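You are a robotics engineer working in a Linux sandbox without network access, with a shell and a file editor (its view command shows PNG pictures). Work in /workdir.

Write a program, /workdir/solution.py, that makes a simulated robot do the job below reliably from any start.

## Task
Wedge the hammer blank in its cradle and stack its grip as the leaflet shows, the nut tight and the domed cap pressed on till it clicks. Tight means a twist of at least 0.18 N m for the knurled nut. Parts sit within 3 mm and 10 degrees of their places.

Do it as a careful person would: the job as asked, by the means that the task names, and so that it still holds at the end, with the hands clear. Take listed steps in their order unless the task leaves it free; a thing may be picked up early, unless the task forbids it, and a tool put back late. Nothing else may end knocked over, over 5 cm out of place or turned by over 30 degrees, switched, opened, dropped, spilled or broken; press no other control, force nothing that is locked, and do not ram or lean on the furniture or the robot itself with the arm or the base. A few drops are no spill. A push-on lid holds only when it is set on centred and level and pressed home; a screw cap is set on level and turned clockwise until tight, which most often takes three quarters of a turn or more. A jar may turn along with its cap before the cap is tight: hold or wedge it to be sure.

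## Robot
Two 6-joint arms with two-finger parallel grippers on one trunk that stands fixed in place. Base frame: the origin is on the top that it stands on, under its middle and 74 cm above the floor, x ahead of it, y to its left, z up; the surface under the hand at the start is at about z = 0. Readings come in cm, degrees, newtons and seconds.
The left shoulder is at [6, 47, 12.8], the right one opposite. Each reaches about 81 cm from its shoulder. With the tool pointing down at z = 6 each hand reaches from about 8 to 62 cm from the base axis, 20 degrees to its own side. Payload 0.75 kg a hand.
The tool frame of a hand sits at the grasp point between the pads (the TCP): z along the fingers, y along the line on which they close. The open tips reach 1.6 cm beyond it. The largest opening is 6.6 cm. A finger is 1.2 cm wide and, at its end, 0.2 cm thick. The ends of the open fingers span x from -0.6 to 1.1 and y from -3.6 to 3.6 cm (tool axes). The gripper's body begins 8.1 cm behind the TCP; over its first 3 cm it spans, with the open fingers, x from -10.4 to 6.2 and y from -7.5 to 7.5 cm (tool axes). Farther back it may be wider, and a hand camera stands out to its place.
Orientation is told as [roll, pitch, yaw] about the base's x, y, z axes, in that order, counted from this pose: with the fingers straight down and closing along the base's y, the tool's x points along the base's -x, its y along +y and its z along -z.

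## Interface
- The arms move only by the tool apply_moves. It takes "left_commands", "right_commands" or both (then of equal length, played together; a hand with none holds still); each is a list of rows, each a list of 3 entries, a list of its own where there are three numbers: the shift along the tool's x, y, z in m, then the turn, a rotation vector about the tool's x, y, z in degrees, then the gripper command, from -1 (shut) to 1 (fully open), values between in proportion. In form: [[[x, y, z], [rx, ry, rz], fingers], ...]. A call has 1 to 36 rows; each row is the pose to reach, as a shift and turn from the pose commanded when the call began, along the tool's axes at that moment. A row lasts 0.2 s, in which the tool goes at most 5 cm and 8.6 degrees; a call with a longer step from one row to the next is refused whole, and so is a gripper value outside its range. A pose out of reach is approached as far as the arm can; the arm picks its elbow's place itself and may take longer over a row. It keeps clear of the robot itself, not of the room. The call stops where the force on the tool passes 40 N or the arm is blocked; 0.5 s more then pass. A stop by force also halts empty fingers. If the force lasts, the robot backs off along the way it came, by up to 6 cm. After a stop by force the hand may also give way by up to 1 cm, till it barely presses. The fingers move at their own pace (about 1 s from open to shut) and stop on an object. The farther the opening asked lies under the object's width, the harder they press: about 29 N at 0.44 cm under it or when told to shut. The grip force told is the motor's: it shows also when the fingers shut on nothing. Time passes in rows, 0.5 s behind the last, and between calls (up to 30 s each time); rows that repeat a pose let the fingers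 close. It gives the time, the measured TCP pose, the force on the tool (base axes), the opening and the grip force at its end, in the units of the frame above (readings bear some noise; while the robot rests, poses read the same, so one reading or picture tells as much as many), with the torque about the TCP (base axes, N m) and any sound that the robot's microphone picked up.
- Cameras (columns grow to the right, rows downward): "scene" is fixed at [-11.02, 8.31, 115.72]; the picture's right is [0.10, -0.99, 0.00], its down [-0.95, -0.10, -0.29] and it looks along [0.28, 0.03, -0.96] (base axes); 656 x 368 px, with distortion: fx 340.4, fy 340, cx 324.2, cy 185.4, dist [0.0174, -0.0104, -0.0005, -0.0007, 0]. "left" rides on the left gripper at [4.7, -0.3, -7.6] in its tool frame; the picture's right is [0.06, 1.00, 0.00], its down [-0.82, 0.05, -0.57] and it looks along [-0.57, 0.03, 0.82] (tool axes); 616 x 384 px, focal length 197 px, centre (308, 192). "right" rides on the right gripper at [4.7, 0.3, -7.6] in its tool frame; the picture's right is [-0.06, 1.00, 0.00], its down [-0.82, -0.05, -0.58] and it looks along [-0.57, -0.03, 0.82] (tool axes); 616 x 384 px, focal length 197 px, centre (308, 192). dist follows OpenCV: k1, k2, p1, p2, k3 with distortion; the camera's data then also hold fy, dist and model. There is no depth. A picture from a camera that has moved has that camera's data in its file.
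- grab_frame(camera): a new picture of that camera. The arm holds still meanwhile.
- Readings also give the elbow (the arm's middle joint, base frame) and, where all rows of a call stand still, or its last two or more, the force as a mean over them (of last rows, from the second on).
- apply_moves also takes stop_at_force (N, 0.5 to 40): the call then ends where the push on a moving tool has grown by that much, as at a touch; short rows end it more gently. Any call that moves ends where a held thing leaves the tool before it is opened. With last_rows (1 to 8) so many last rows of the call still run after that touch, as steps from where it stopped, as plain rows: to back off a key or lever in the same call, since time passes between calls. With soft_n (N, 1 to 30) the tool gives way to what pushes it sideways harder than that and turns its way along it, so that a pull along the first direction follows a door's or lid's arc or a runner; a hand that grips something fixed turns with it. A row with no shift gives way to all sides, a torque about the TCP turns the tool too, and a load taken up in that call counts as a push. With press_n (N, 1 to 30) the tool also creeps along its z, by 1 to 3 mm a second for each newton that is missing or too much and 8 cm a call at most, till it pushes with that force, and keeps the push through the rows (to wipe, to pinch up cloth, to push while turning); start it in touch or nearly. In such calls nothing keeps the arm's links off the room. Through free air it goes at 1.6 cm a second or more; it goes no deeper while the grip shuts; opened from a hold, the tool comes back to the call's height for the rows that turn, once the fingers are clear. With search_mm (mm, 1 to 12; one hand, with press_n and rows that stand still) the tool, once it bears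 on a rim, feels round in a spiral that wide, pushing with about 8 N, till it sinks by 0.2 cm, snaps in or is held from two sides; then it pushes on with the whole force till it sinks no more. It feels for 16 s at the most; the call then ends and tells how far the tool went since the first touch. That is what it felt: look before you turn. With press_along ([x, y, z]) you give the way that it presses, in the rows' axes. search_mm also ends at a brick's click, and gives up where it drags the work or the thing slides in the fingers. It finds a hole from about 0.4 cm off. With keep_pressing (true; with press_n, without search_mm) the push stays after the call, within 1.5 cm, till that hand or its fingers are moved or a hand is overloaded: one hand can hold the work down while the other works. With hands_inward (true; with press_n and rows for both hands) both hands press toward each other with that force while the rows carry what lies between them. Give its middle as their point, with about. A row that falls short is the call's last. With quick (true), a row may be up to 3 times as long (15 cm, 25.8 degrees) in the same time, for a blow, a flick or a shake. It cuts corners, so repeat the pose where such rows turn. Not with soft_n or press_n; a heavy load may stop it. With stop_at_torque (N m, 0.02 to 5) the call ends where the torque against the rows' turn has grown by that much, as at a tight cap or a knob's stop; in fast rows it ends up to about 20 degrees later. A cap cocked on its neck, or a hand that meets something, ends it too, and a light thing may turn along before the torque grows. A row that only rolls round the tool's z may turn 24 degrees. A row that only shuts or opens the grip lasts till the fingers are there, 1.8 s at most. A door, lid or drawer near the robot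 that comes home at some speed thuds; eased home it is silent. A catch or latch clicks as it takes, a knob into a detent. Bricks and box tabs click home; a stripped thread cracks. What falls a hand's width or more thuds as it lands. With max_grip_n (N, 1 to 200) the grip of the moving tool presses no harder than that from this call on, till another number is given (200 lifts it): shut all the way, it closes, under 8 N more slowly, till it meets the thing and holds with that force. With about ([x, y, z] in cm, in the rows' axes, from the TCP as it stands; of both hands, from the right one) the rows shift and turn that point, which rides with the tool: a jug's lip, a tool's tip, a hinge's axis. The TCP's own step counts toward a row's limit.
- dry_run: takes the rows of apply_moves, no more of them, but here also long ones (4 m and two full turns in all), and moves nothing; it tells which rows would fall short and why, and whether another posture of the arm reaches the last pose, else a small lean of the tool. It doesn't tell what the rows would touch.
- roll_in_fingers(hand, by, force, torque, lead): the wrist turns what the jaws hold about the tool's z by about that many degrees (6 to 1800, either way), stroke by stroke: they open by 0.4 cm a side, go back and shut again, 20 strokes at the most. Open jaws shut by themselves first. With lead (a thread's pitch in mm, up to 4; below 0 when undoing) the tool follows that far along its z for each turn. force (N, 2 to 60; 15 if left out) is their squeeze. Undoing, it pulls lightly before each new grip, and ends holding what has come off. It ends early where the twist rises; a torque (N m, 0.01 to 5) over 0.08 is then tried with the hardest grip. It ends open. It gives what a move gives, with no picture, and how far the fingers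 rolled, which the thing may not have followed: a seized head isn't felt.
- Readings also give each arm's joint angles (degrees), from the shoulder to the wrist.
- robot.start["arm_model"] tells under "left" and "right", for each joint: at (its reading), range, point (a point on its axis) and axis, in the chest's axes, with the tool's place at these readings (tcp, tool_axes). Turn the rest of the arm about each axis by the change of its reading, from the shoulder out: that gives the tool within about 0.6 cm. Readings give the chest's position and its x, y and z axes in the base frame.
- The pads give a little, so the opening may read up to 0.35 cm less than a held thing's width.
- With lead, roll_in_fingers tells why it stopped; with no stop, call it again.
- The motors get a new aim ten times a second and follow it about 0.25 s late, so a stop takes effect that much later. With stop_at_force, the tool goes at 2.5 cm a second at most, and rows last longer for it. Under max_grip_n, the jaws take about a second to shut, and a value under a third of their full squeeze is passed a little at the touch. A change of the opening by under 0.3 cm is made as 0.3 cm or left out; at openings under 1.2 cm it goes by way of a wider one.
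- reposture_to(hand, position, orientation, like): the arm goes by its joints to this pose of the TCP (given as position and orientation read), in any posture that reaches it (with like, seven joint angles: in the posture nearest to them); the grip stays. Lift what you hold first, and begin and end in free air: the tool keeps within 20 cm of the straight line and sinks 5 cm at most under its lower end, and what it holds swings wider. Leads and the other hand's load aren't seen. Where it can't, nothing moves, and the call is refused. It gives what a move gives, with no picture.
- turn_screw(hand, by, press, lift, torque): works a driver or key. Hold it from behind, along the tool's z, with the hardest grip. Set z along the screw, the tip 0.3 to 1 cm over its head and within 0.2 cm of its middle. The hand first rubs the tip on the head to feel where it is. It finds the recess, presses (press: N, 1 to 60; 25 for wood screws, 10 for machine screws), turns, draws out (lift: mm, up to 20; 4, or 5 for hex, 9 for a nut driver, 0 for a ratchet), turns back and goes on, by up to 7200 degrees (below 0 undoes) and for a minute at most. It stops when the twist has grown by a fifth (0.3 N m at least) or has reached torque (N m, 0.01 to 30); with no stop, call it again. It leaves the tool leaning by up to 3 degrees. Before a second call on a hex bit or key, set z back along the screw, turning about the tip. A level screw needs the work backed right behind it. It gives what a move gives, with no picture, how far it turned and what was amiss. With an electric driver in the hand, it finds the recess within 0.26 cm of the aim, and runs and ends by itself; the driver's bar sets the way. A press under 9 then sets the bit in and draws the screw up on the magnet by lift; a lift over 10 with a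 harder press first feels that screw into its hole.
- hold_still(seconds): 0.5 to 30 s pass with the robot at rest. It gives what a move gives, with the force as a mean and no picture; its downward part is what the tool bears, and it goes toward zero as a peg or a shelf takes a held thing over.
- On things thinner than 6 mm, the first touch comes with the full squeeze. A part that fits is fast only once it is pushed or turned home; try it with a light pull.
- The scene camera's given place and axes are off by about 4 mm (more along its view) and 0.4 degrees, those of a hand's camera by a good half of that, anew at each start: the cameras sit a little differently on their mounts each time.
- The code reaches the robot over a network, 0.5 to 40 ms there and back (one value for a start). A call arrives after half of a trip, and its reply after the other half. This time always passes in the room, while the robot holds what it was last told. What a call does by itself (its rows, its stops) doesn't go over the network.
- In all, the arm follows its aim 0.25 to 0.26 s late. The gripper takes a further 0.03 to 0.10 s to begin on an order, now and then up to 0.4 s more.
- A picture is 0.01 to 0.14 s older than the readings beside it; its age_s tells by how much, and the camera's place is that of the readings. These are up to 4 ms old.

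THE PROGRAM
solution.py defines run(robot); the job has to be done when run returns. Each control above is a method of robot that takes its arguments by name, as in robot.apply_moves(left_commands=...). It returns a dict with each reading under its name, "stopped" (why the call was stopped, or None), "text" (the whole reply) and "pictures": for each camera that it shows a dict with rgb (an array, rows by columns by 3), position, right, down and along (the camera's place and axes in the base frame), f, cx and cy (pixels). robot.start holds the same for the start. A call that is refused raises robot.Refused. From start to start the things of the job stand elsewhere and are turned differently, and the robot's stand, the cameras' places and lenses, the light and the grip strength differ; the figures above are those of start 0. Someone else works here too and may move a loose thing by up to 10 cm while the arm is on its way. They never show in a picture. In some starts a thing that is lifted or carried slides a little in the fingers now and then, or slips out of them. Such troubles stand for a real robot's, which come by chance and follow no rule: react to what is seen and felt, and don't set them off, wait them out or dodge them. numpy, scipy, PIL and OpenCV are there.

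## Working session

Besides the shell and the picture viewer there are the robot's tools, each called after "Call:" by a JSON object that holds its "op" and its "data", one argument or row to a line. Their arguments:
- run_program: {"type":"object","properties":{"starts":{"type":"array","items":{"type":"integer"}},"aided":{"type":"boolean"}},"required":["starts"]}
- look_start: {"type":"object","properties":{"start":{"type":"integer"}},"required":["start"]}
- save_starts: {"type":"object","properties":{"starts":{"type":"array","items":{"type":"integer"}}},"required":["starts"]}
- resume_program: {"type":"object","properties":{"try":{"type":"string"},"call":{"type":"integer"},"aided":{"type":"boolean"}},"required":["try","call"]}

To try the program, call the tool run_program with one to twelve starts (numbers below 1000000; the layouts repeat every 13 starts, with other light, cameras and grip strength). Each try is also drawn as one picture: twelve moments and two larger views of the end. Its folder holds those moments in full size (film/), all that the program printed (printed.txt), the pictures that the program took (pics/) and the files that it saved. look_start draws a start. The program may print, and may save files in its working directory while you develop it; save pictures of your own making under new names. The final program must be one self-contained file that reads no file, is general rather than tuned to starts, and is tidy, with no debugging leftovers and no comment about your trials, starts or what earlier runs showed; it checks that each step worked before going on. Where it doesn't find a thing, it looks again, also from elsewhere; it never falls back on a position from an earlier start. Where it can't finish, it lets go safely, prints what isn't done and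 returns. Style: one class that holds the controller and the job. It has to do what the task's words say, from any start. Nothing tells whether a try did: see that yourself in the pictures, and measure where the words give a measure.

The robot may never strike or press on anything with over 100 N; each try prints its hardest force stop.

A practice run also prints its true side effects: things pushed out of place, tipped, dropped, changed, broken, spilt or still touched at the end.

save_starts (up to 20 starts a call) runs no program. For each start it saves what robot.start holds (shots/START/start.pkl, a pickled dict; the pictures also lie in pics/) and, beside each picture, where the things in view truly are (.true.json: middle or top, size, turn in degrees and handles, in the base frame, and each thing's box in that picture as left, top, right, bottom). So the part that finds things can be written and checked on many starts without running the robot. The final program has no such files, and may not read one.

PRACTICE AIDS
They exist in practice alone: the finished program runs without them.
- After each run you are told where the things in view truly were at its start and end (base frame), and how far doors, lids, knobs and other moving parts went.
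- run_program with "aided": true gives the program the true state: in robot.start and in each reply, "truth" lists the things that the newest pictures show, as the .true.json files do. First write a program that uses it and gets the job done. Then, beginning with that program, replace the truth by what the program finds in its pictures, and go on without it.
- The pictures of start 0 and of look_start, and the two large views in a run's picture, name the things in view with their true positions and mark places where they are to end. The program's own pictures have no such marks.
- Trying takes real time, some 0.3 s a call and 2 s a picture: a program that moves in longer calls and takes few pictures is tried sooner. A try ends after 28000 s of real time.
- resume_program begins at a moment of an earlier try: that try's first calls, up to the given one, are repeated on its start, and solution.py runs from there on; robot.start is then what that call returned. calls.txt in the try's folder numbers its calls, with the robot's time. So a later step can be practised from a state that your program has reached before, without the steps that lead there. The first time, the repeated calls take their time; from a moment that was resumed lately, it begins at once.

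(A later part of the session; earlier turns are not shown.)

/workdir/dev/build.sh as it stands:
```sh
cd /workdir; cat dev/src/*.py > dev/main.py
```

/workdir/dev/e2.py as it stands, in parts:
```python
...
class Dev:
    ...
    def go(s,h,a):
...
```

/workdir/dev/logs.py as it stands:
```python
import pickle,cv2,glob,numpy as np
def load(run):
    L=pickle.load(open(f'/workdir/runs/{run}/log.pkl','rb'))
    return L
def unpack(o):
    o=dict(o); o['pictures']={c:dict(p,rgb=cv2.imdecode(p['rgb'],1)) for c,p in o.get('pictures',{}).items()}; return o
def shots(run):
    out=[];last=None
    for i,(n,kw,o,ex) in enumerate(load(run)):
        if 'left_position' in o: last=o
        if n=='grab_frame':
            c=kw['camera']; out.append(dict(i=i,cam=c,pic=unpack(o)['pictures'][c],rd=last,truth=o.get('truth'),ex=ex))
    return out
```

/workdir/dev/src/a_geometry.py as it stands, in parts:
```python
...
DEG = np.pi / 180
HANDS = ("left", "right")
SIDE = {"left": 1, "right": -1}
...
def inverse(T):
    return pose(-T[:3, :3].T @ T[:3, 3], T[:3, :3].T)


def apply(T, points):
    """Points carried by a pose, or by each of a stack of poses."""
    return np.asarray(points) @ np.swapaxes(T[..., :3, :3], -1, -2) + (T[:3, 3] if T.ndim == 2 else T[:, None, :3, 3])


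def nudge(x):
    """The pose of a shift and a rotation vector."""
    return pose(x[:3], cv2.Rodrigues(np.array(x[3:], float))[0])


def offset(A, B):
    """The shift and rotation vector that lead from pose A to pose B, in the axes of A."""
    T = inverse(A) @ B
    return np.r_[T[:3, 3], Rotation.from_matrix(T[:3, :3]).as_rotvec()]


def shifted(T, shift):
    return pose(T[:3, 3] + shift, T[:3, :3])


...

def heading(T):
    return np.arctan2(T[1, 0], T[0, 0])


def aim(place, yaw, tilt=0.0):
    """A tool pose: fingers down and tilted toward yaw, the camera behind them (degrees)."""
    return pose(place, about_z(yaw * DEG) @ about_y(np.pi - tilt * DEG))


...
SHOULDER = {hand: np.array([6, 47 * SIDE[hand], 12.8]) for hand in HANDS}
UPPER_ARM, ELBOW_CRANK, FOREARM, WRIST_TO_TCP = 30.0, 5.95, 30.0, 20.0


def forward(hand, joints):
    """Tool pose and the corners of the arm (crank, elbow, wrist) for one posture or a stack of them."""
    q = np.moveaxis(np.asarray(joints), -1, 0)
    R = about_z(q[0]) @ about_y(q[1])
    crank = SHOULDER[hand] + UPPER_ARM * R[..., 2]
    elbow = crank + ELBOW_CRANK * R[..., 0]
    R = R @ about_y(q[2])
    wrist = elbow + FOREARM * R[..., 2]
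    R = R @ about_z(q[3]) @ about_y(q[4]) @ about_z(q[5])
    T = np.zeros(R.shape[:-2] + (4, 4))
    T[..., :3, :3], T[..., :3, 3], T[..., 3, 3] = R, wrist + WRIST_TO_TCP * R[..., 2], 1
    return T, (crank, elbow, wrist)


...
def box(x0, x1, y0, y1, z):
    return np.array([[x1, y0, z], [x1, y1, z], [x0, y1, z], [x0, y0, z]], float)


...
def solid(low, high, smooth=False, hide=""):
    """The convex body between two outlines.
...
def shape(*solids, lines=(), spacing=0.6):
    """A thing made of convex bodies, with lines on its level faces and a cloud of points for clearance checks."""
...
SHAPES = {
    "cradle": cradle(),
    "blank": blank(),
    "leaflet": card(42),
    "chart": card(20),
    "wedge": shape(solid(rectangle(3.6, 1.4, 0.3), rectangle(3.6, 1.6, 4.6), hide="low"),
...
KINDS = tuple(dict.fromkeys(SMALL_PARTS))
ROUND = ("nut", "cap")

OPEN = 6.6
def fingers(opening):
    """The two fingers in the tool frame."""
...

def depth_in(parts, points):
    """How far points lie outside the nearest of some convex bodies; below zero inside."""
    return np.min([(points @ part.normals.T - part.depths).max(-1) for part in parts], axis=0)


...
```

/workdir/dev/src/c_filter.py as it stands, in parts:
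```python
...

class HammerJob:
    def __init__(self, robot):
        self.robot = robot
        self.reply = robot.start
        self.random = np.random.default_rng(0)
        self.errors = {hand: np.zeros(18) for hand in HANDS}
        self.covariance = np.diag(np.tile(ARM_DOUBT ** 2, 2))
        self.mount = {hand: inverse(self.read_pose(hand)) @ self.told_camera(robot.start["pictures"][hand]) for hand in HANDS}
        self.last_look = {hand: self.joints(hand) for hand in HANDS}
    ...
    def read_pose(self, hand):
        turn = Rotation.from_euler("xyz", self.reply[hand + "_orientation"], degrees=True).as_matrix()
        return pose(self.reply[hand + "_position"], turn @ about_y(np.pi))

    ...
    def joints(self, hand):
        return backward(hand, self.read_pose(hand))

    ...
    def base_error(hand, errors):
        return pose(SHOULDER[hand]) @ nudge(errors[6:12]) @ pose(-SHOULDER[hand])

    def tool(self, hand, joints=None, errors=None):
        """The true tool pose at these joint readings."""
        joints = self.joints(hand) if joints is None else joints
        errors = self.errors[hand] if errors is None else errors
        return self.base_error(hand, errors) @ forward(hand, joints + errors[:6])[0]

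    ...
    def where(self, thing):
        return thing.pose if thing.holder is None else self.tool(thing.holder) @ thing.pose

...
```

View /workdir/tmp/a.png

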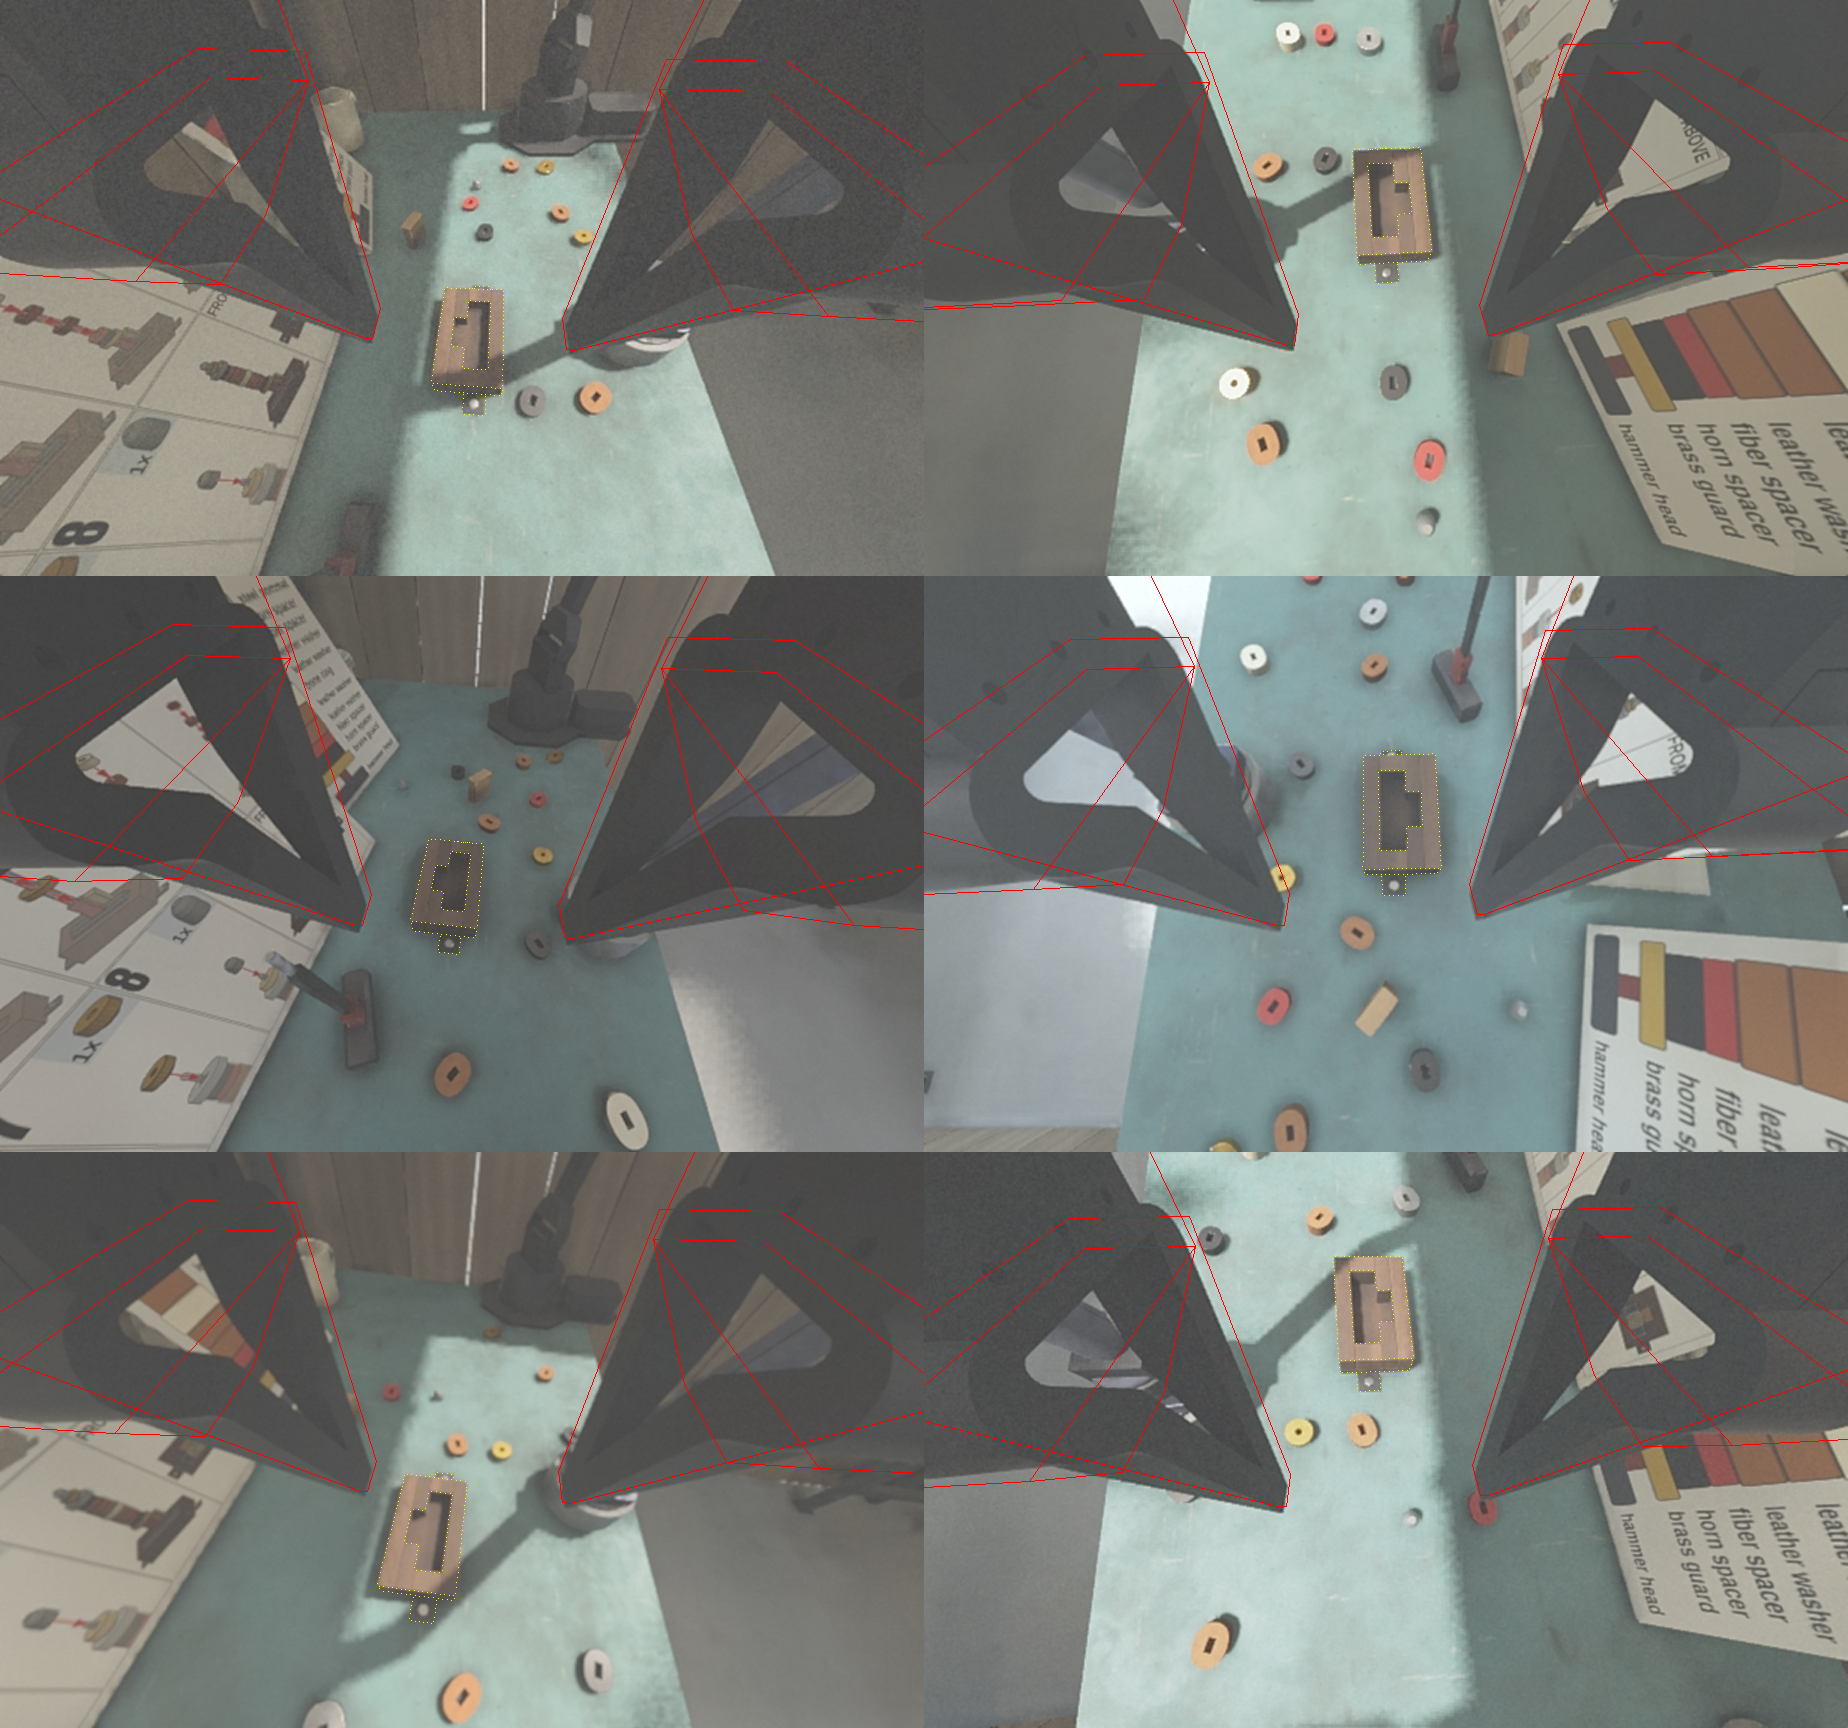

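```bash
cd /workdir && cat dev/e2.py && ls start0/pics shots/0 shots/0/pics && python -c "
import json;d=json.load(open('shots/0/pics/000_scene.true.json'));print(json.dumps(d)[:3500])"
```

```text
import numpy as np, cv2
from scipy.spatial.transform import Rotation as Rot
R0=np.diag([-1.,1,-1])
def rpy(r,p,y): return Rot.from_euler('xyz',[r,p,y],degrees=True).as_matrix()@R0
def frame(p=(0,0,0),R=None,yaw=0):
    T=np.eye(4); T[:3,3]=p
    T[:3,:3]=R if R is not None else Rot.from_euler('z',yaw,degrees=True).as_matrix()
    return T
def twist(x): return frame(x[:3],Rot.from_rotvec(x[3:]).as_matrix())
def untwist(T): return np.r_[T[:3,3],Rot.from_matrix(T[:3,:3]).as_rotvec()]
def inv(T): return frame(-T[:3,:3].T@T[:3,3],T[:3,:3].T)
def ap(T,P): return np.asarray(P)@T[:3,:3].T+T[:3,3]
SH={'left':np.array([6,47,12.8]),'right':np.array([6,-47,12.8])}
def Ry(a): c,s=np.cos(a),np.sin(a); return np.array([[c,0,s],[0,1,0],[-s,0,c]])
def Rz(a): c,s=np.cos(a),np.sin(a); return np.array([[c,-s,0],[s,c,0],[0,0,1]])
def canon(h,q):
    k=-1 if h=='left' else 1
    return np.radians([k*q[0],q[1],q[3],k*q[4],q[5],k*q[6]])
def fk(h,a):
    R=Rz(a[0])@Ry(a[1]); p=SH[h]+R@[5.95,0,30]; R=R@Ry(a[2]); p=p+R@[0,0,30]
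    R=R@Rz(a[3])@Ry(a[4])@Rz(a[5]); return frame(p+R@[0,0,20],R)
def ikn(h,T,a):
    a=a.copy()
    for i in range(8):
        F=fk(h,a); e=untwist(inv(F)@T)
        J=np.array([untwist(inv(F)@fk(h,a+1e-5*d))/1e-5 for d in np.eye(6)]).T
        a+=np.linalg.solve(J,e)
    return a
def ik(h,T,flip=False):
    w=T[:3,3]-20*T[:3,2]-SH[h]; a0=np.arctan2(w[1],w[0]); r=np.hypot(w[0],w[1]); d=np.hypot(r,w[2])
    U=np.hypot(5.95,30); b=np.arctan2(5.95,30)
    c=np.clip((d*d-U*U-900)/(60*U),-1,1); e=np.arccos(c)
    q1=np.arctan2(r,w[2])-np.arctan2(30*np.sin(e),U+30*c)-b; q3=e+b
    M=(Rz(a0)@Ry(q1+q3)).T@T[:3,:3]
    s=-1 if flip else 1
    return np.array([a0,q1,q3,np.arctan2(s*M[1,2],s*M[0,2]),s*np.arccos(M[2,2]),np.arctan2(s*M[2,1],-s*M[2,0])])
def aim(p,yaw,tilt): return frame(p,rpy(0,-tilt,yaw))
class Dev:
    def __init__(s,r):
        s.r=r; s.last=r.start; s.cmd={}
    def state(s): return {'cmd':{h:v.copy() for h,v in s.cmd.items()}}
    def go(s,h,a):
        a0=s.cmd[h]; n=int(np.ceil(max(abs(a-a0)/np.radians([4,4,4,6,6,7]))))+1
        while True:
            P=[fk(h,a0+(a-a0)*k/n) for k in range(n+1)]
            st=np.array([untwist(inv(A)@B) for A,B in zip(P,P[1:])])
            if np.linalg.norm(st[:,:3],axis=1).max()<4.5 and np.linalg.norm(st[:,3:],axis=1).max()<.14: break
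            n+=1
        s.cmd[h]=a
        for i in range(0,n,36):
            rows=[untwist(inv(P[i])@Q) for Q in P[i+1:i+37]]
            o=s.r.apply_moves(**{h+'_commands':[[list(x[:3]/100),list(np.degrees(x[3:])),1.] for x in rows]})
        print(h,np.degrees(a).round(1),np.degrees(a-canon(h,o[h+'_joint angles'])).round(2),o['stopped'])
        s.last=o
    def main(s):
        for h in SH:
            p=list(s.last[h+'_position']); p[2]=max(p[2],30)
            if abs(p[1])<20: p[2]=24
            s.r.reposture_to(hand=h,position=p,orientation=[0,0,0]); s.cmd[h]=ik(h,aim(p,0,0))
        s.go('right',ik('right',aim((22,-22,30),45,0))) if abs(s.last['right_position'][1])<20 else None
        s.go('right',ik('right',aim((30,-38,30),10,0)))
        for h,k in (('left',1),('right',-1)):
            for x,y,z,yaw,t in [(30,36,30,0,0),(25,36,28,-90,-15),(20,26,28,-90,0),(17,14,27,-90,0),(17,8,24,-90,15),(22,14,29,0,0),(13,14,24,-45,0),(10,26,24,0,-15),(17,8,24,-135,0),(17,12,22,-90,-20),(20,26,30,-20,0),(30,38,30,-10,0)]:
                s.go(h,ik(h,aim((x,y*k,z),yaw*k,t))); s.r.grab_frame(camera=h)
        s.r.grab_frame(camera='scene')
shots/0:
pics
start.pkl

shots/0/pics:
000_left.json
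000_left.png
000_left.true.json
000_right.json
000_right.png
000_right.true.json
000_scene.json
000_scene.png
000_scene.true.json

start0/pics:
000_left.json
000_left.png
000_right.json
000_right.png
000_scene.json
000_scene.png
{"time_s": 0.0, "things": [{"name": "forged hammer blank", "centre": [32.8, 23.6, 9.4], "size": [8.5, 2.6, 18.8], "yaw": -85.0, "tilt": 0, "foot_top_z": [0.0, 18.8], "box": [282, 133, 306, 159]}, {"name": "oak wedge", "centre": [27.5, 0.5, 2.3], "size": [3.6, 1.6, 4.6], "yaw": -88.0, "tilt": 0, "foot_top_z": [0.0, 4.6], "box": [351, 169, 362, 178]}, {"name": "brass guard", "centre": [1.3, -15.9, 0.4], "size": [4.0, 3.0, 0.8], "yaw": -136.0, "tilt": 0, "foot_top_z": [0.0, 0.8], "box": [394, 249, 406, 261]}, {"name": "horn spacer", "centre": [1.9, 18.5, 0.5], "size": [3.2, 2.6, 1.0], "yaw": -65.0, "tilt": 0, "foot_top_z": [0.0, 1.0], "box": [292, 238, 302, 246]}, {"name": "fiber spacer", "centre": [21.9, -11.4, 0.4], "size": [3.2, 2.6, 0.8], "yaw": -127.0, "tilt": 0, "foot_top_z": [0.0, 0.8], "box": [384, 190, 393, 198]}, {"name": "leather washer", "centre": [22.6, 41.6, 0.6], "size": [3.4, 2.7, 1.1], "yaw": -90.0, "tilt": 0, "foot_top_z": [0.0, 1.1], "box": [235, 173, 245, 181]}, {"name": "leather washer", "centre": [10.6, -0.8, 0.6], "size": [3.4, 2.7, 1.1], "yaw": -78.0, "tilt": 0, "foot_top_z": [0.0, 1.1], "box": [351, 219, 362, 227]}, {"name": "bone ring", "centre": [-0.7, 26.7, 0.6], "size": [3.6, 2.9, 1.2], "yaw": -66.0, "tilt": 0, "foot_top_z": [0.0, 1.2], "box": [266, 242, 278, 252]}, {"name": "leather washer", "centre": [16.4, -25.2, 0.6], "size": [3.4, 2.7, 1.1], "yaw": -62.0, "tilt": 0, "foot_top_z": [0.0, 1.1], "box": [423, 209, 434, 218]}, {"name": "leather washer", "centre": [11.1, 22.4, 0.6], "size": [3.4, 2.7, 1.1], "yaw": -142.0,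 "tilt": 0, "foot_top_z": [0.0, 1.1], "box": [285, 210, 294, 220]}, {"name": "fiber spacer", "centre": [19.0, 36.3, 0.4], "size": [3.2, 2.6, 0.8], "yaw": -75.0, "tilt": 0, "foot_top_z": [0.0, 0.8], "box": [248, 185, 258, 193]}, {"name": "horn spacer", "centre": [0.9, -10.0, 0.5], "size": [3.2, 2.6, 1.0], "yaw": -97.0, "tilt": 0, "foot_top_z": [0.0, 1.0], "box": [376, 250, 387, 259]}, {"name": "steel pommel", "centre": [25.0, 26.4, 0.5], "size": [4.0, 3.2, 1.0], "yaw": -134.0, "tilt": 0, "foot_top_z": [0.0, 1.0], "box": [279, 170, 289, 181]}, {"name": "knurled nut", "centre": [22.7, -2.9, 0.6], "size": [2.7, 2.7, 1.2], "yaw": -61.0, "tilt": 0, "foot_top_z": [0.0, 1.2], "box": [362, 185, 369, 194]}, {"name": "domed cap", "centre": [22.6, -20.9, 0.8], "size": [1.6, 1.6, 1.6], "yaw": -70.0, "tilt": 0, "foot_top_z": [0.0, 1.6], "box": [414, 193, 419, 198]}, {"name": "mug", "centre": [49.0, -39.5, 4.8], "size": [11.6, 7.8, 9.5], "yaw": -99.0, "tilt": 0, "foot_top_z": [0.0, 9.5], "handles": [[48.2, -44.8, 5.6]], "box": [455, 109, 492, 140]}]}
```

View /workdir/tmp/s0.png

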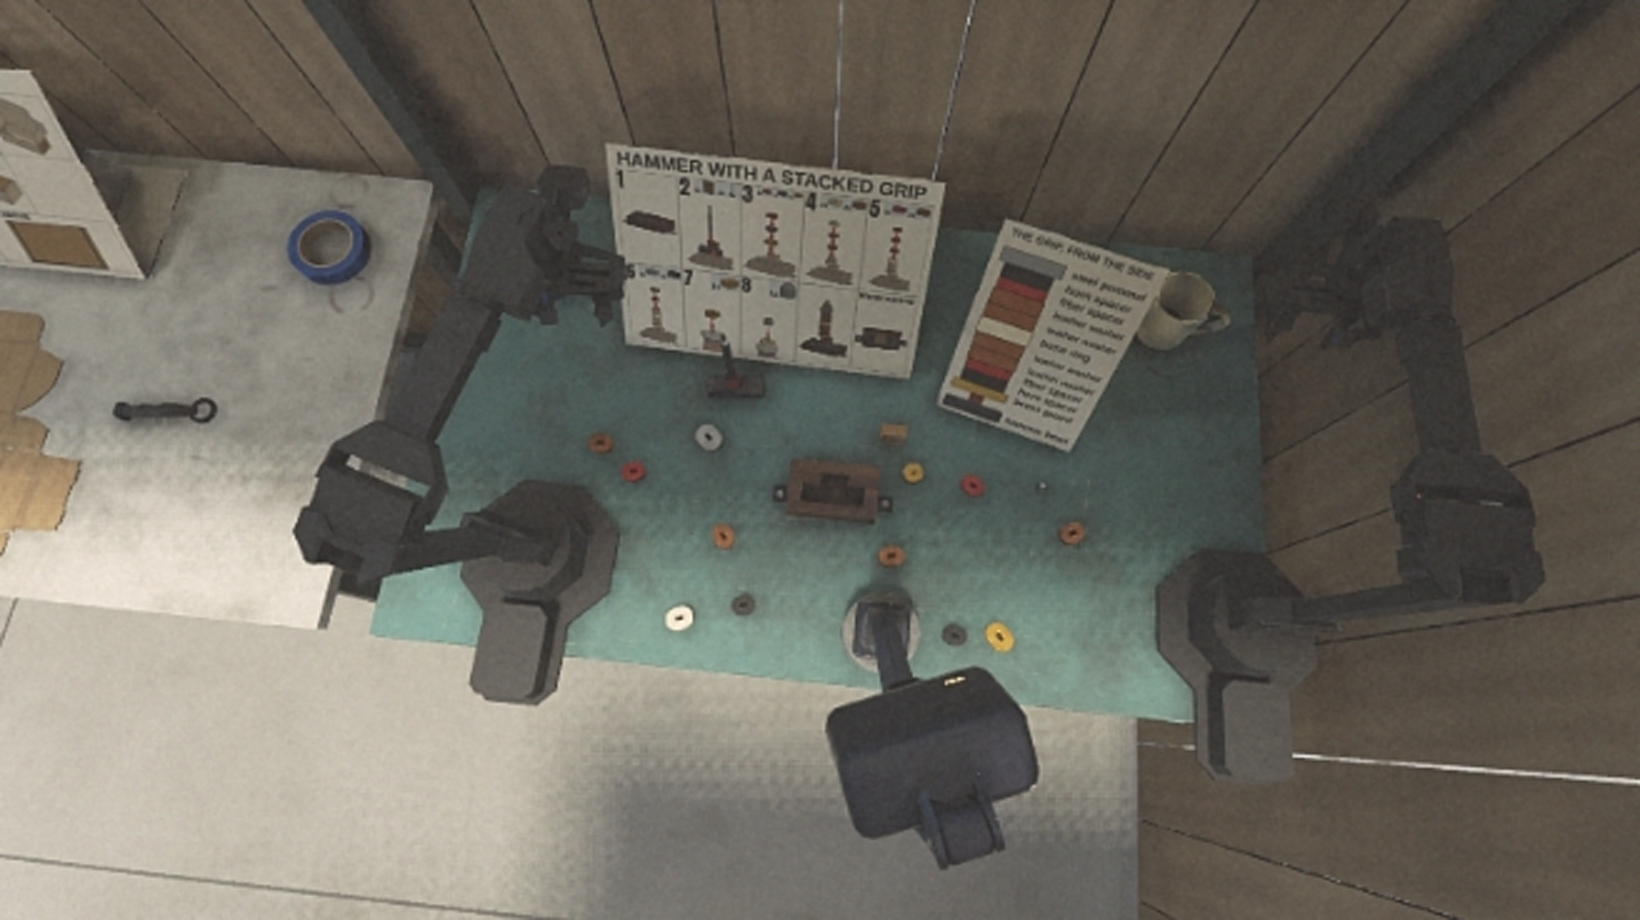

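```bash
cd /workdir && python - <<'E'
import json,glob,pickle,sys
sys.path.insert(0,'dev')
from logs import *
for s in range(13):
    T={}
    for f in glob.glob(f'shots/{s}/pics/*.true.json'):
        for t in json.load(open(f))['things']: T[(t['name'],tuple(t['centre']))]=t
    print(s,len(T),[ (t['name'],t['centre'],t['size'],t['yaw'],t['tilt']) for t in T.values() if t['name'] in('leaflet','grip chart') or 'card' in t['name']], sorted({t['name'] for t in T.values()}-{'forged hammer blank','oak wedge','brass guard','horn spacer','fiber spacer','leather washer','bone ring','steel pommel','knurled nut','domed cap'}))
S=shots('006_start0'); print({t['name'] for d in S for t in d['truth']}); print(S[3]['truth'][:2])
L=load('006_start0'); print(L[0][2].keys()); print(L[5][2]['text'])
E
ls runs/006_start0; cat runs/006_start0/calls.txt | head
```

```text
0 16 [] ['mug']
1 16 [] ['mug']
2 16 [] ['mug']
3 16 [] ['mug']
4 16 [] ['mug']
5 16 [] ['mug']
6 16 [('grip chart', [44.4, -25.3, 13.3], [20.0, 19.3, 26.5], -102.0, 0)] ['grip chart', 'mug']
7 16 [('grip chart', [47.0, -27.8, 13.3], [20.0, 19.3, 26.5], -69.0, 0)] ['grip chart', 'masking tape', 'mug']
8 16 [('leaflet', [44.3, 12.8, 13.3], [42.0, 19.3, 26.5], -91.0, 0)] ['leaflet']
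9 16 [] ['mug']
10 16 [('leaflet', [39.1, 14.0, 13.3], [42.0, 19.3, 26.5], -89.0, 0)] ['leaflet']
11 16 [] ['mug']
12 16 [] ['mug']
{'leaflet', 'forged hammer blank', 'horn spacer', 'fiber spacer', 'oak wedge', 'brass guard', 'leather washer', 'domed cap', 'grip chart', 'bone ring', 'steel pommel', 'knurled nut'}
[{'name': 'forged hammer blank', 'centre': [32.8, 23.6, 9.4], 'size': [8.5, 2.6, 18.8], 'yaw': -85.0, 'tilt': 0, 'foot_top_z': [0.0, 18.8]}, {'name': 'oak wedge', 'centre': [27.5, 0.5, 2.3], 'size': [3.6, 1.6, 4.6], 'yaw': -88.0, 'tilt': 0, 'foot_top_z': [0.0, 4.6]}]
dict_keys(['stopped', 'text', 'time', 'left_position', 'left_orientation', 'left_wrist_force', 'left_moment', 'left_grip_width', 'left_grip_force', 'left_joint angles', 'left_elbow', 'right_position', 'right_orientation', 'right_wrist_force', 'right_moment', 'right_grip_width', 'right_grip_force', 'right_joint angles', 'right_elbow', 'chest position', 'chest axes', 'truth', 'pictures', 'arm_model'])
taken
calls.txt
film
film.png
log.pkl
pics
printed.txt
solution.py
1 1.0 s reposture_to
2 2.1 s reposture_to
3 4.0 s apply_moves
4 5.4 s apply_moves
5 5.4 s grab_frame
6 8.4 s apply_moves
7 8.4 s grab_frame
8 10.0 s apply_moves
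9 10.0 s grab_frame
10 11.8 s apply_moves
```

```bash
cd /workdir && python - <<'E'
import re
p='dev/src/a_geometry.py'; s=open(p).read()
s=s.replace('''def depth_in(parts, points):''','''def block(x0, x1, half, z0, z1):
    return solid(box(x0, x1, -half, half, z0), box(x0, x1, -half, half, z1))


# The gripper behind its fingers: the rail, the housing, the camera and the motor.
BODY = shape(block(-2.5, 3.1, 7.5, -8.1, -11), block(-10.4, 0, 2.3, -8.5, -12.5), block(0, 6.2, 1.5, -7.4, -10.5),
             block(-3.5, 3.5, 3.5, -10.5, -17), spacing=1.3)
FINGER = shape(*fingers(0)[3:], spacing=0.7)


def depth_in(parts, points):''')
s=s.replace('''def forward(hand, joints):''','''LOWEST, HIGHEST = np.array([[-150, -70, 24, -160, 12, -168], [150, 66, 170, 160, 120, 168]]) * DEG
SAG = np.array([0, -0.63, -0.55, 0, 0, 0]) * DEG                    # how far a joint's aim leads it at rest,
PLAY = np.array([0.32, 0.37, 0.55, 0.19, 0.18, 0.41]) * DEG         # and how much farther before it moves


def forward(hand, joints):''').replace('''WRIST_TO_TCP = 30.0, 5.95, 30.0, 20.0


LOWEST''','''WRIST_TO_TCP = 30.0, 5.95, 30.0, 20.0
LOWEST''')
s=s.replace('''def heading(T):''','''def between(A, B, share):
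    step = offset(A, B)
    return A @ nudge(step * share)


def heading(T):''')
open(p,'w').write(s)
E
cat > dev/src/e_motion.py <<'E'
    # ------------------------------------------------------------ clearance

    def arm_balls(self, hand, postures):
        """The tool poses, and balls that cover the arm's links."""
        T, (crank, elbow, wrist) = forward(hand, postures + self.errors[hand][:6])
        links = [a + (b - a) * share for a, b, shares in ((SHOULDER[hand], crank, (0.4, 0.6, 0.8, 1)),
                                                          (elbow, wrist, np.linspace(0, 1, 7))) for share in shares]
        return self.base_error(hand, self.errors[hand]) @ T, np.stack(links, 1)

    def room(self, hand, postures, opening, load=None, ignore=()):
        """The spare clearance of arm, hand and load at each posture, up to 3 cm; below zero where it must not go."""
        postures = np.atleast_2d(postures)
        T, balls = self.arm_balls(hand, postures)
        finger = FINGER.cloud + [0, opening / 2, 0]
        carried = np.zeros((0, 3)) if load is None else apply(load.pose, SHAPES[load.kind].cloud)
        points = np.concatenate([balls, apply(T, np.r_[BODY.cloud, finger, finger * [1, -1, 1], carried])], 1)
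        pad = np.repeat([4.5, 0.5, 0, 0], [balls.shape[1], len(BODY.cloud), 2 * len(finger), len(carried)])
        spare = np.minimum(points[..., 2] + 0.1 - pad, 3)

        far = balls.shape[1]
        x, y, z = np.moveaxis(points, 2, 0)
        post = np.hypot(x + np.clip(z - 13, 0, 47) * 0.17, y) - np.where(z < 15, 6, 4.5)
        from_base = np.hypot(x[:, far:] - SHOULDER[hand][0], y[:, far:] - SHOULDER[hand][1])
        own = np.minimum(np.maximum(from_base - 10, z[:, far:] - 2.5), np.maximum(from_base - 6, z[:, far:] - 18))
        own = np.minimum(own, np.linalg.norm(points[:, far:, None] - balls[:, None, :2], axis=3).min(2) - 4)
        spare = np.minimum(spare, np.min([post, 59.5 - abs(y), np.maximum(43 - x, np.minimum(z - 11, 54 - x))], axis=0) - pad)
        spare[:, far:] = np.minimum(spare[:, far:], own - pad[far:])
        spare = spare.min(1)

        other = HANDS[hand == "left"]
        U, others = self.arm_balls(other, self.joints(other)[None])
        others = np.r_[others[0], apply(U[0], [(0, 0, -2), (0, 0, -14), (-6, 0, -10), (0, 4, -8), (0, -4, -8)])]
        spare = np.minimum(spare, (np.linalg.norm(points[:, ::3, None] - others, axis=3).min(2) - pad[::3]).min(1) - 8)

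        for thing in self.things:
            if thing.holder is not None or thing is load or any(thing is skipped for skipped in ignore):
                continue
            model, to_thing = SHAPES[thing.kind], inverse(thing.pose)
            margin = 1.0 if thing.kind in CARDS else 0.2
            inside = apply(to_thing, points)
            near = (abs(inside - model.middle) - model.size / 2).max(2) - pad < 3 + margin
            if near.any():
                gap = np.full(near.shape, 9.0)
                gap[near] = depth_in(model.solids, inside[near])
                spare = np.minimum(spare, (gap - pad).min(1) - margin)
                if thing.kind == "blank":
                    tang = (apply(thing.pose, model.cloud) - T[:, None, :3, 3]) @ T[:, :3, :3]
                    spare = np.minimum(spare, depth_in(BODY.solids, tang).min(1) - 0.5)
                    tang[..., 1] = abs(tang[..., 1]) - opening / 2
                    spare = np.minimum(spare, depth_in(FINGER.solids, tang).min(1) - margin)
        return np.where(((postures < LOWEST) | (postures > HIGHEST)).any(1), -5, spare)

    def held(self, hand):
        return next((thing for thing in self.things if thing.holder == hand), None)

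    def stages(self, hand, start, end, stride):
        """Postures from one to another, so close that no part of the hand goes farther than the stride between two."""
        T = forward(hand, np.linspace(start, end, 9))[0]
        way = np.linalg.norm(np.diff(apply(T, [(0, 0, 5), (-8, 0, -9), (0, 7, -9), (0, -7, -9)]), axis=0), axis=2).max() * 8
        return np.linspace(start, end, int(way / stride) + 2)

    def route(self, hand, goal):
        """Postures to pass on a clear way to the goal, or None. Only near its ends may the way be tight."""
        start, load = self.joints(hand), self.held(hand)
        opening = max(self.opening(hand), self.jaws[hand])
        tight = self.room(hand, np.array([start, goal]), opening, load)

        def clear(a, b):
            way = self.stages(hand, a, b, 1.5)
            places = forward(hand, np.r_[[start, goal], way])[0][:, :3, 3]
            needed = np.min([tight[k] + 0.2 * np.linalg.norm(places[2:] - places[k], axis=1) for k in (0, 1)], axis=0)
            return (self.room(hand, way, opening, load) >= np.minimum(needed - 0.15, 1.5)).all()

        def ways_off(posture):
            T = self.tool(hand, posture)
            home = (SHOULDER[hand] - T[:3, 3]) * [1, 1, 0]
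            home /= np.linalg.norm(home)
            shifts = [np.array([0, 0, up]) + back for back in (0, -6 * T[:3, 2], 7 * home, 14 * home) for up in (0, 4, 9, 15, 21)]
            options = [posture] + [self.posture(hand, shifted(T, shift)) for shift in shifts[1:]]
            return [option for option, spare in zip(options, self.room(hand, np.array(options), opening, load))
                    if option is posture or spare > 1]

        if clear(start, goal):
            return [goal]
        nodes = [start, goal] + ways_off(start)[1:] + ways_off(goal)[1:] + [self.posture(hand, HOME[hand])]
        for _ in range(3):
            way = shortest_way(np.array(nodes) * [50, 45, 35, 15, 20, 8], lambda i, k: clear(nodes[i], nodes[k]))
            if way:
                return [nodes[k] for k in way[1:]]
            extra = np.array(nodes)[self.random.integers(len(nodes), size=60)] + self.random.normal(0, 12 * DEG, (60, 6))
            nodes += list(extra[self.room(hand, extra, opening, load) > 1.5][:12])
        return None

    # ------------------------------------------------------------ moving

    def setup_motion(self):
        self.jaws = {hand: OPEN for hand in HANDS}
        self.command, self.lead = {}, {}
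        for hand in HANDS:
            self.guess_command(hand)

    def guess_command(self, hand, direction=0):
        """Work out the pose that the arm aims at from where it rests, when that is not known from its rows."""
        self.command[hand] = forward(hand, self.joints(hand) + SAG + direction * PLAY)[0]
        self.lead[hand] = np.array([SAG - PLAY, SAG + PLAY])

    def send(self, hand, aims, **options):
        """Play commanded poses as rows; True unless something stopped them."""
        for first in range(0, len(aims), 36):
            steps = [offset(self.command[hand], T) for T in aims[first:first + 36]]
            rows = [[(step[:3] / 100).tolist(), (step[3:] / DEG).tolist(), 2 * self.jaws[hand] / OPEN - 1] for step in steps]
            self.reply = self.robot.apply_moves(**{hand + "_commands": rows}, **options)
            self.command[hand] = aims[first:first + 36][-1]
            if self.reply["stopped"]:
                self.command[hand] = self.read_pose(hand)
                self.lead[hand] = np.array([SAG - PLAY, SAG + PLAY])
                return False
        return True

    def drive(self, hand, postures, free=True, **options):
        """Lead the arm through postures, aiming ahead of each joint by as much as friction holds it back.

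        In free air, what a joint misses at the end teaches how far to aim ahead next time.
        """
        start, lead = self.joints(hand), self.lead[hand]
        centre, half = lead.mean(0), (lead[1] - lead[0]) / 2
        direction, mark, aims = np.zeros(6), start, []
        for posture in postures:
            moves = abs(posture - mark) > 0.012 * DEG
            direction, mark = np.where(moves, np.sign(posture - mark), direction), np.where(moves, posture, mark)
            aims.append(posture + centre + direction * half)
        aims += [aims[-1], postures[-1] + centre]
        if not self.send(hand, list(forward(hand, np.array(aims))[0]), **options):
            return False
        if free:
            missed = (postures[-1] - self.joints(hand)) * abs(direction)
            if abs(postures[-1] - start).max() > 3 * DEG:
                lead += missed
            else:
                stuck = abs(self.joints(hand) - start) < 0.3 * abs(postures[-1] - start)
                lead += (np.array([[-1], [1]]) == direction) * (missed + stuck * direction * 0.15 * PLAY)
            half = np.clip((lead[1] - lead[0]) / 2, 0.4 * PLAY, 2 * PLAY)
            self.lead[hand] = lead.mean(0) + np.array([-half, half])
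        return True

    def travel(self, hand, T):
        """Bring the tool to a pose by a clear way."""
        goal = self.posture(hand, T)
        way = self.route(hand, goal)
        if way is None:
            raise Setback(f"the {hand} arm has no clear way")
        load, postures = self.held(hand), []
        pace = 0.6 if load is not None and load.kind == "blank" else 1
        for start, end in zip([self.joints(hand)] + way, way):
            fine = forward(hand, np.linspace(start, end, 9))[0]
            steps = np.array([offset(A, B) for A, B in zip(fine, fine[1:])])
            rows = 8 / pace * max(np.linalg.norm(steps[:, :3], axis=1).max() / 3.3, np.linalg.norm(steps[:, 3:], axis=1).max() / (6 * DEG))
            postures += list(start + np.outer(eased(rows), end - start))
        if not self.drive(hand, postures):
            raise Setback(f"the {hand} arm was stopped on its way ({self.reply['stopped']})")
        if np.linalg.norm(self.tool(hand)[:3, 3] - T[:3, 3]) > 2.5:
            self.guess_command(hand)
            raise Setback(f"the {hand} arm fell short of its aim")

    def slide(self, hand, T, stride=1.0, free=True, **options):
        """Bring the tool to a pose along a straight line, by at most the stride in a row."""
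        start = self.tool(hand)
        step = offset(start, T)
        rows = max(np.linalg.norm(step[:3]) / stride, np.linalg.norm(step[3:]) / (4 * DEG))
        return self.drive(hand, [self.posture(hand, between(start, T, share)) for share in eased(rows)], free, **options)

    def settle(self, hand, T, tolerance, point=(0, 0, 1)):
        """Correct the tool's pose in free air till a point that rides with it is within a tolerance along each tool axis."""
        for _ in range(8):
            miss = offset(self.tool(hand), T)
            if (abs(miss[:3] + np.cross(miss[3:], point)) < tolerance).all() and np.linalg.norm(miss[3:]) < 0.6 * DEG:
                return True
            self.slide(hand, T)
        return False

    def set_jaws(self, hand, opening):
        self.jaws[hand] = min(opening, OPEN)
        self.send(hand, [self.command[hand]] * 2)

E
python - <<'E'
p='/workdir/dev/src/c_filter.py'; s=open(p).read()
s=s.replace('''class HammerJob:''','''HOME = {hand: aim((27, 37 * SIDE[hand], 29), -15 * SIDE[hand]) for hand in HANDS}


class Setback(Exception):
    """A step did not work out."""


def eased(rows):
    """Shares of a way, row by row, that start and end gently and gain at most 1 / rows in a row."""
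    count = int(np.ceil(rows + min(rows, 2))) or 1
    steps = np.minimum(np.minimum(np.arange(count), np.arange(count)[::-1]) + 1, 3)
    return np.cumsum(steps) / steps.sum()


def shortest_way(nodes, passable):
    """Indices of the shortest chain from node 0 to node 1; only the links of promising chains are tested."""
    lengths = np.linalg.norm(nodes[:, None] - nodes, axis=2) + 8
    tested = {}
    while len(tested) < 150:
        before = dijkstra(lengths, indices=0, return_predecessors=True)[1]
        if before[1] < 0:
            break
        way = [1]
        while way[0] != 0:
            way.insert(0, before[way[0]])
        for link in zip(way, way[1:]):
            if link not in tested:
                tested[link] = passable(*link)
            if not tested[link]:
                lengths[link] = np.inf
                break
        else:
            return way
    return None


class HammerJob:''')
open(p,'w').write(s)
p='/workdir/dev/src/a_geometry.py'; s=open(p).read()
s=s.replace("from scipy.spatial.transform","from scipy.sparse.csgraph import dijkstra\nfrom scipy.spatial.transform").replace('ROUND = ("nut", "cap")','ROUND = ("nut", "cap")\nCARDS = ("leaflet", "chart")')
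open(p,'w').write(s)
E
sh dev/build.sh; cd dev; python -c "
from main import *
print(len(BODY.cloud),len(FINGER.cloud),FINGER.cloud[:,1].min(),{k:len(v.cloud) for k,v in SHAPES.items()})
for r in (0,0.1,.6,1,1.5,2,2.5,3,4,7.9,8): e=eased(r); print(r,len(e),np.diff(np.r_[0,e]).max()*r)"
```

```text
220 135 0.0 {'cradle': 140, 'blank': 298, 'leaflet': 272, 'chart': 196, 'wedge': 80, 'guard': 72, 'horn': 60, 'fiber': 60, 'leather': 72, 'bone': 80, 'pommel': 72, 'nut': 64, 'cap': 56}
0 1 0.0
0.1 1 0.1
0.6 2 0.3
1 2 0.5
1.5 3 0.75
2 4 0.6666666666666667
2.5 5 0.8333333333333333
3 5 1.0
4 6 1.0
7.9 10 0.9875
8 10 1.0
```

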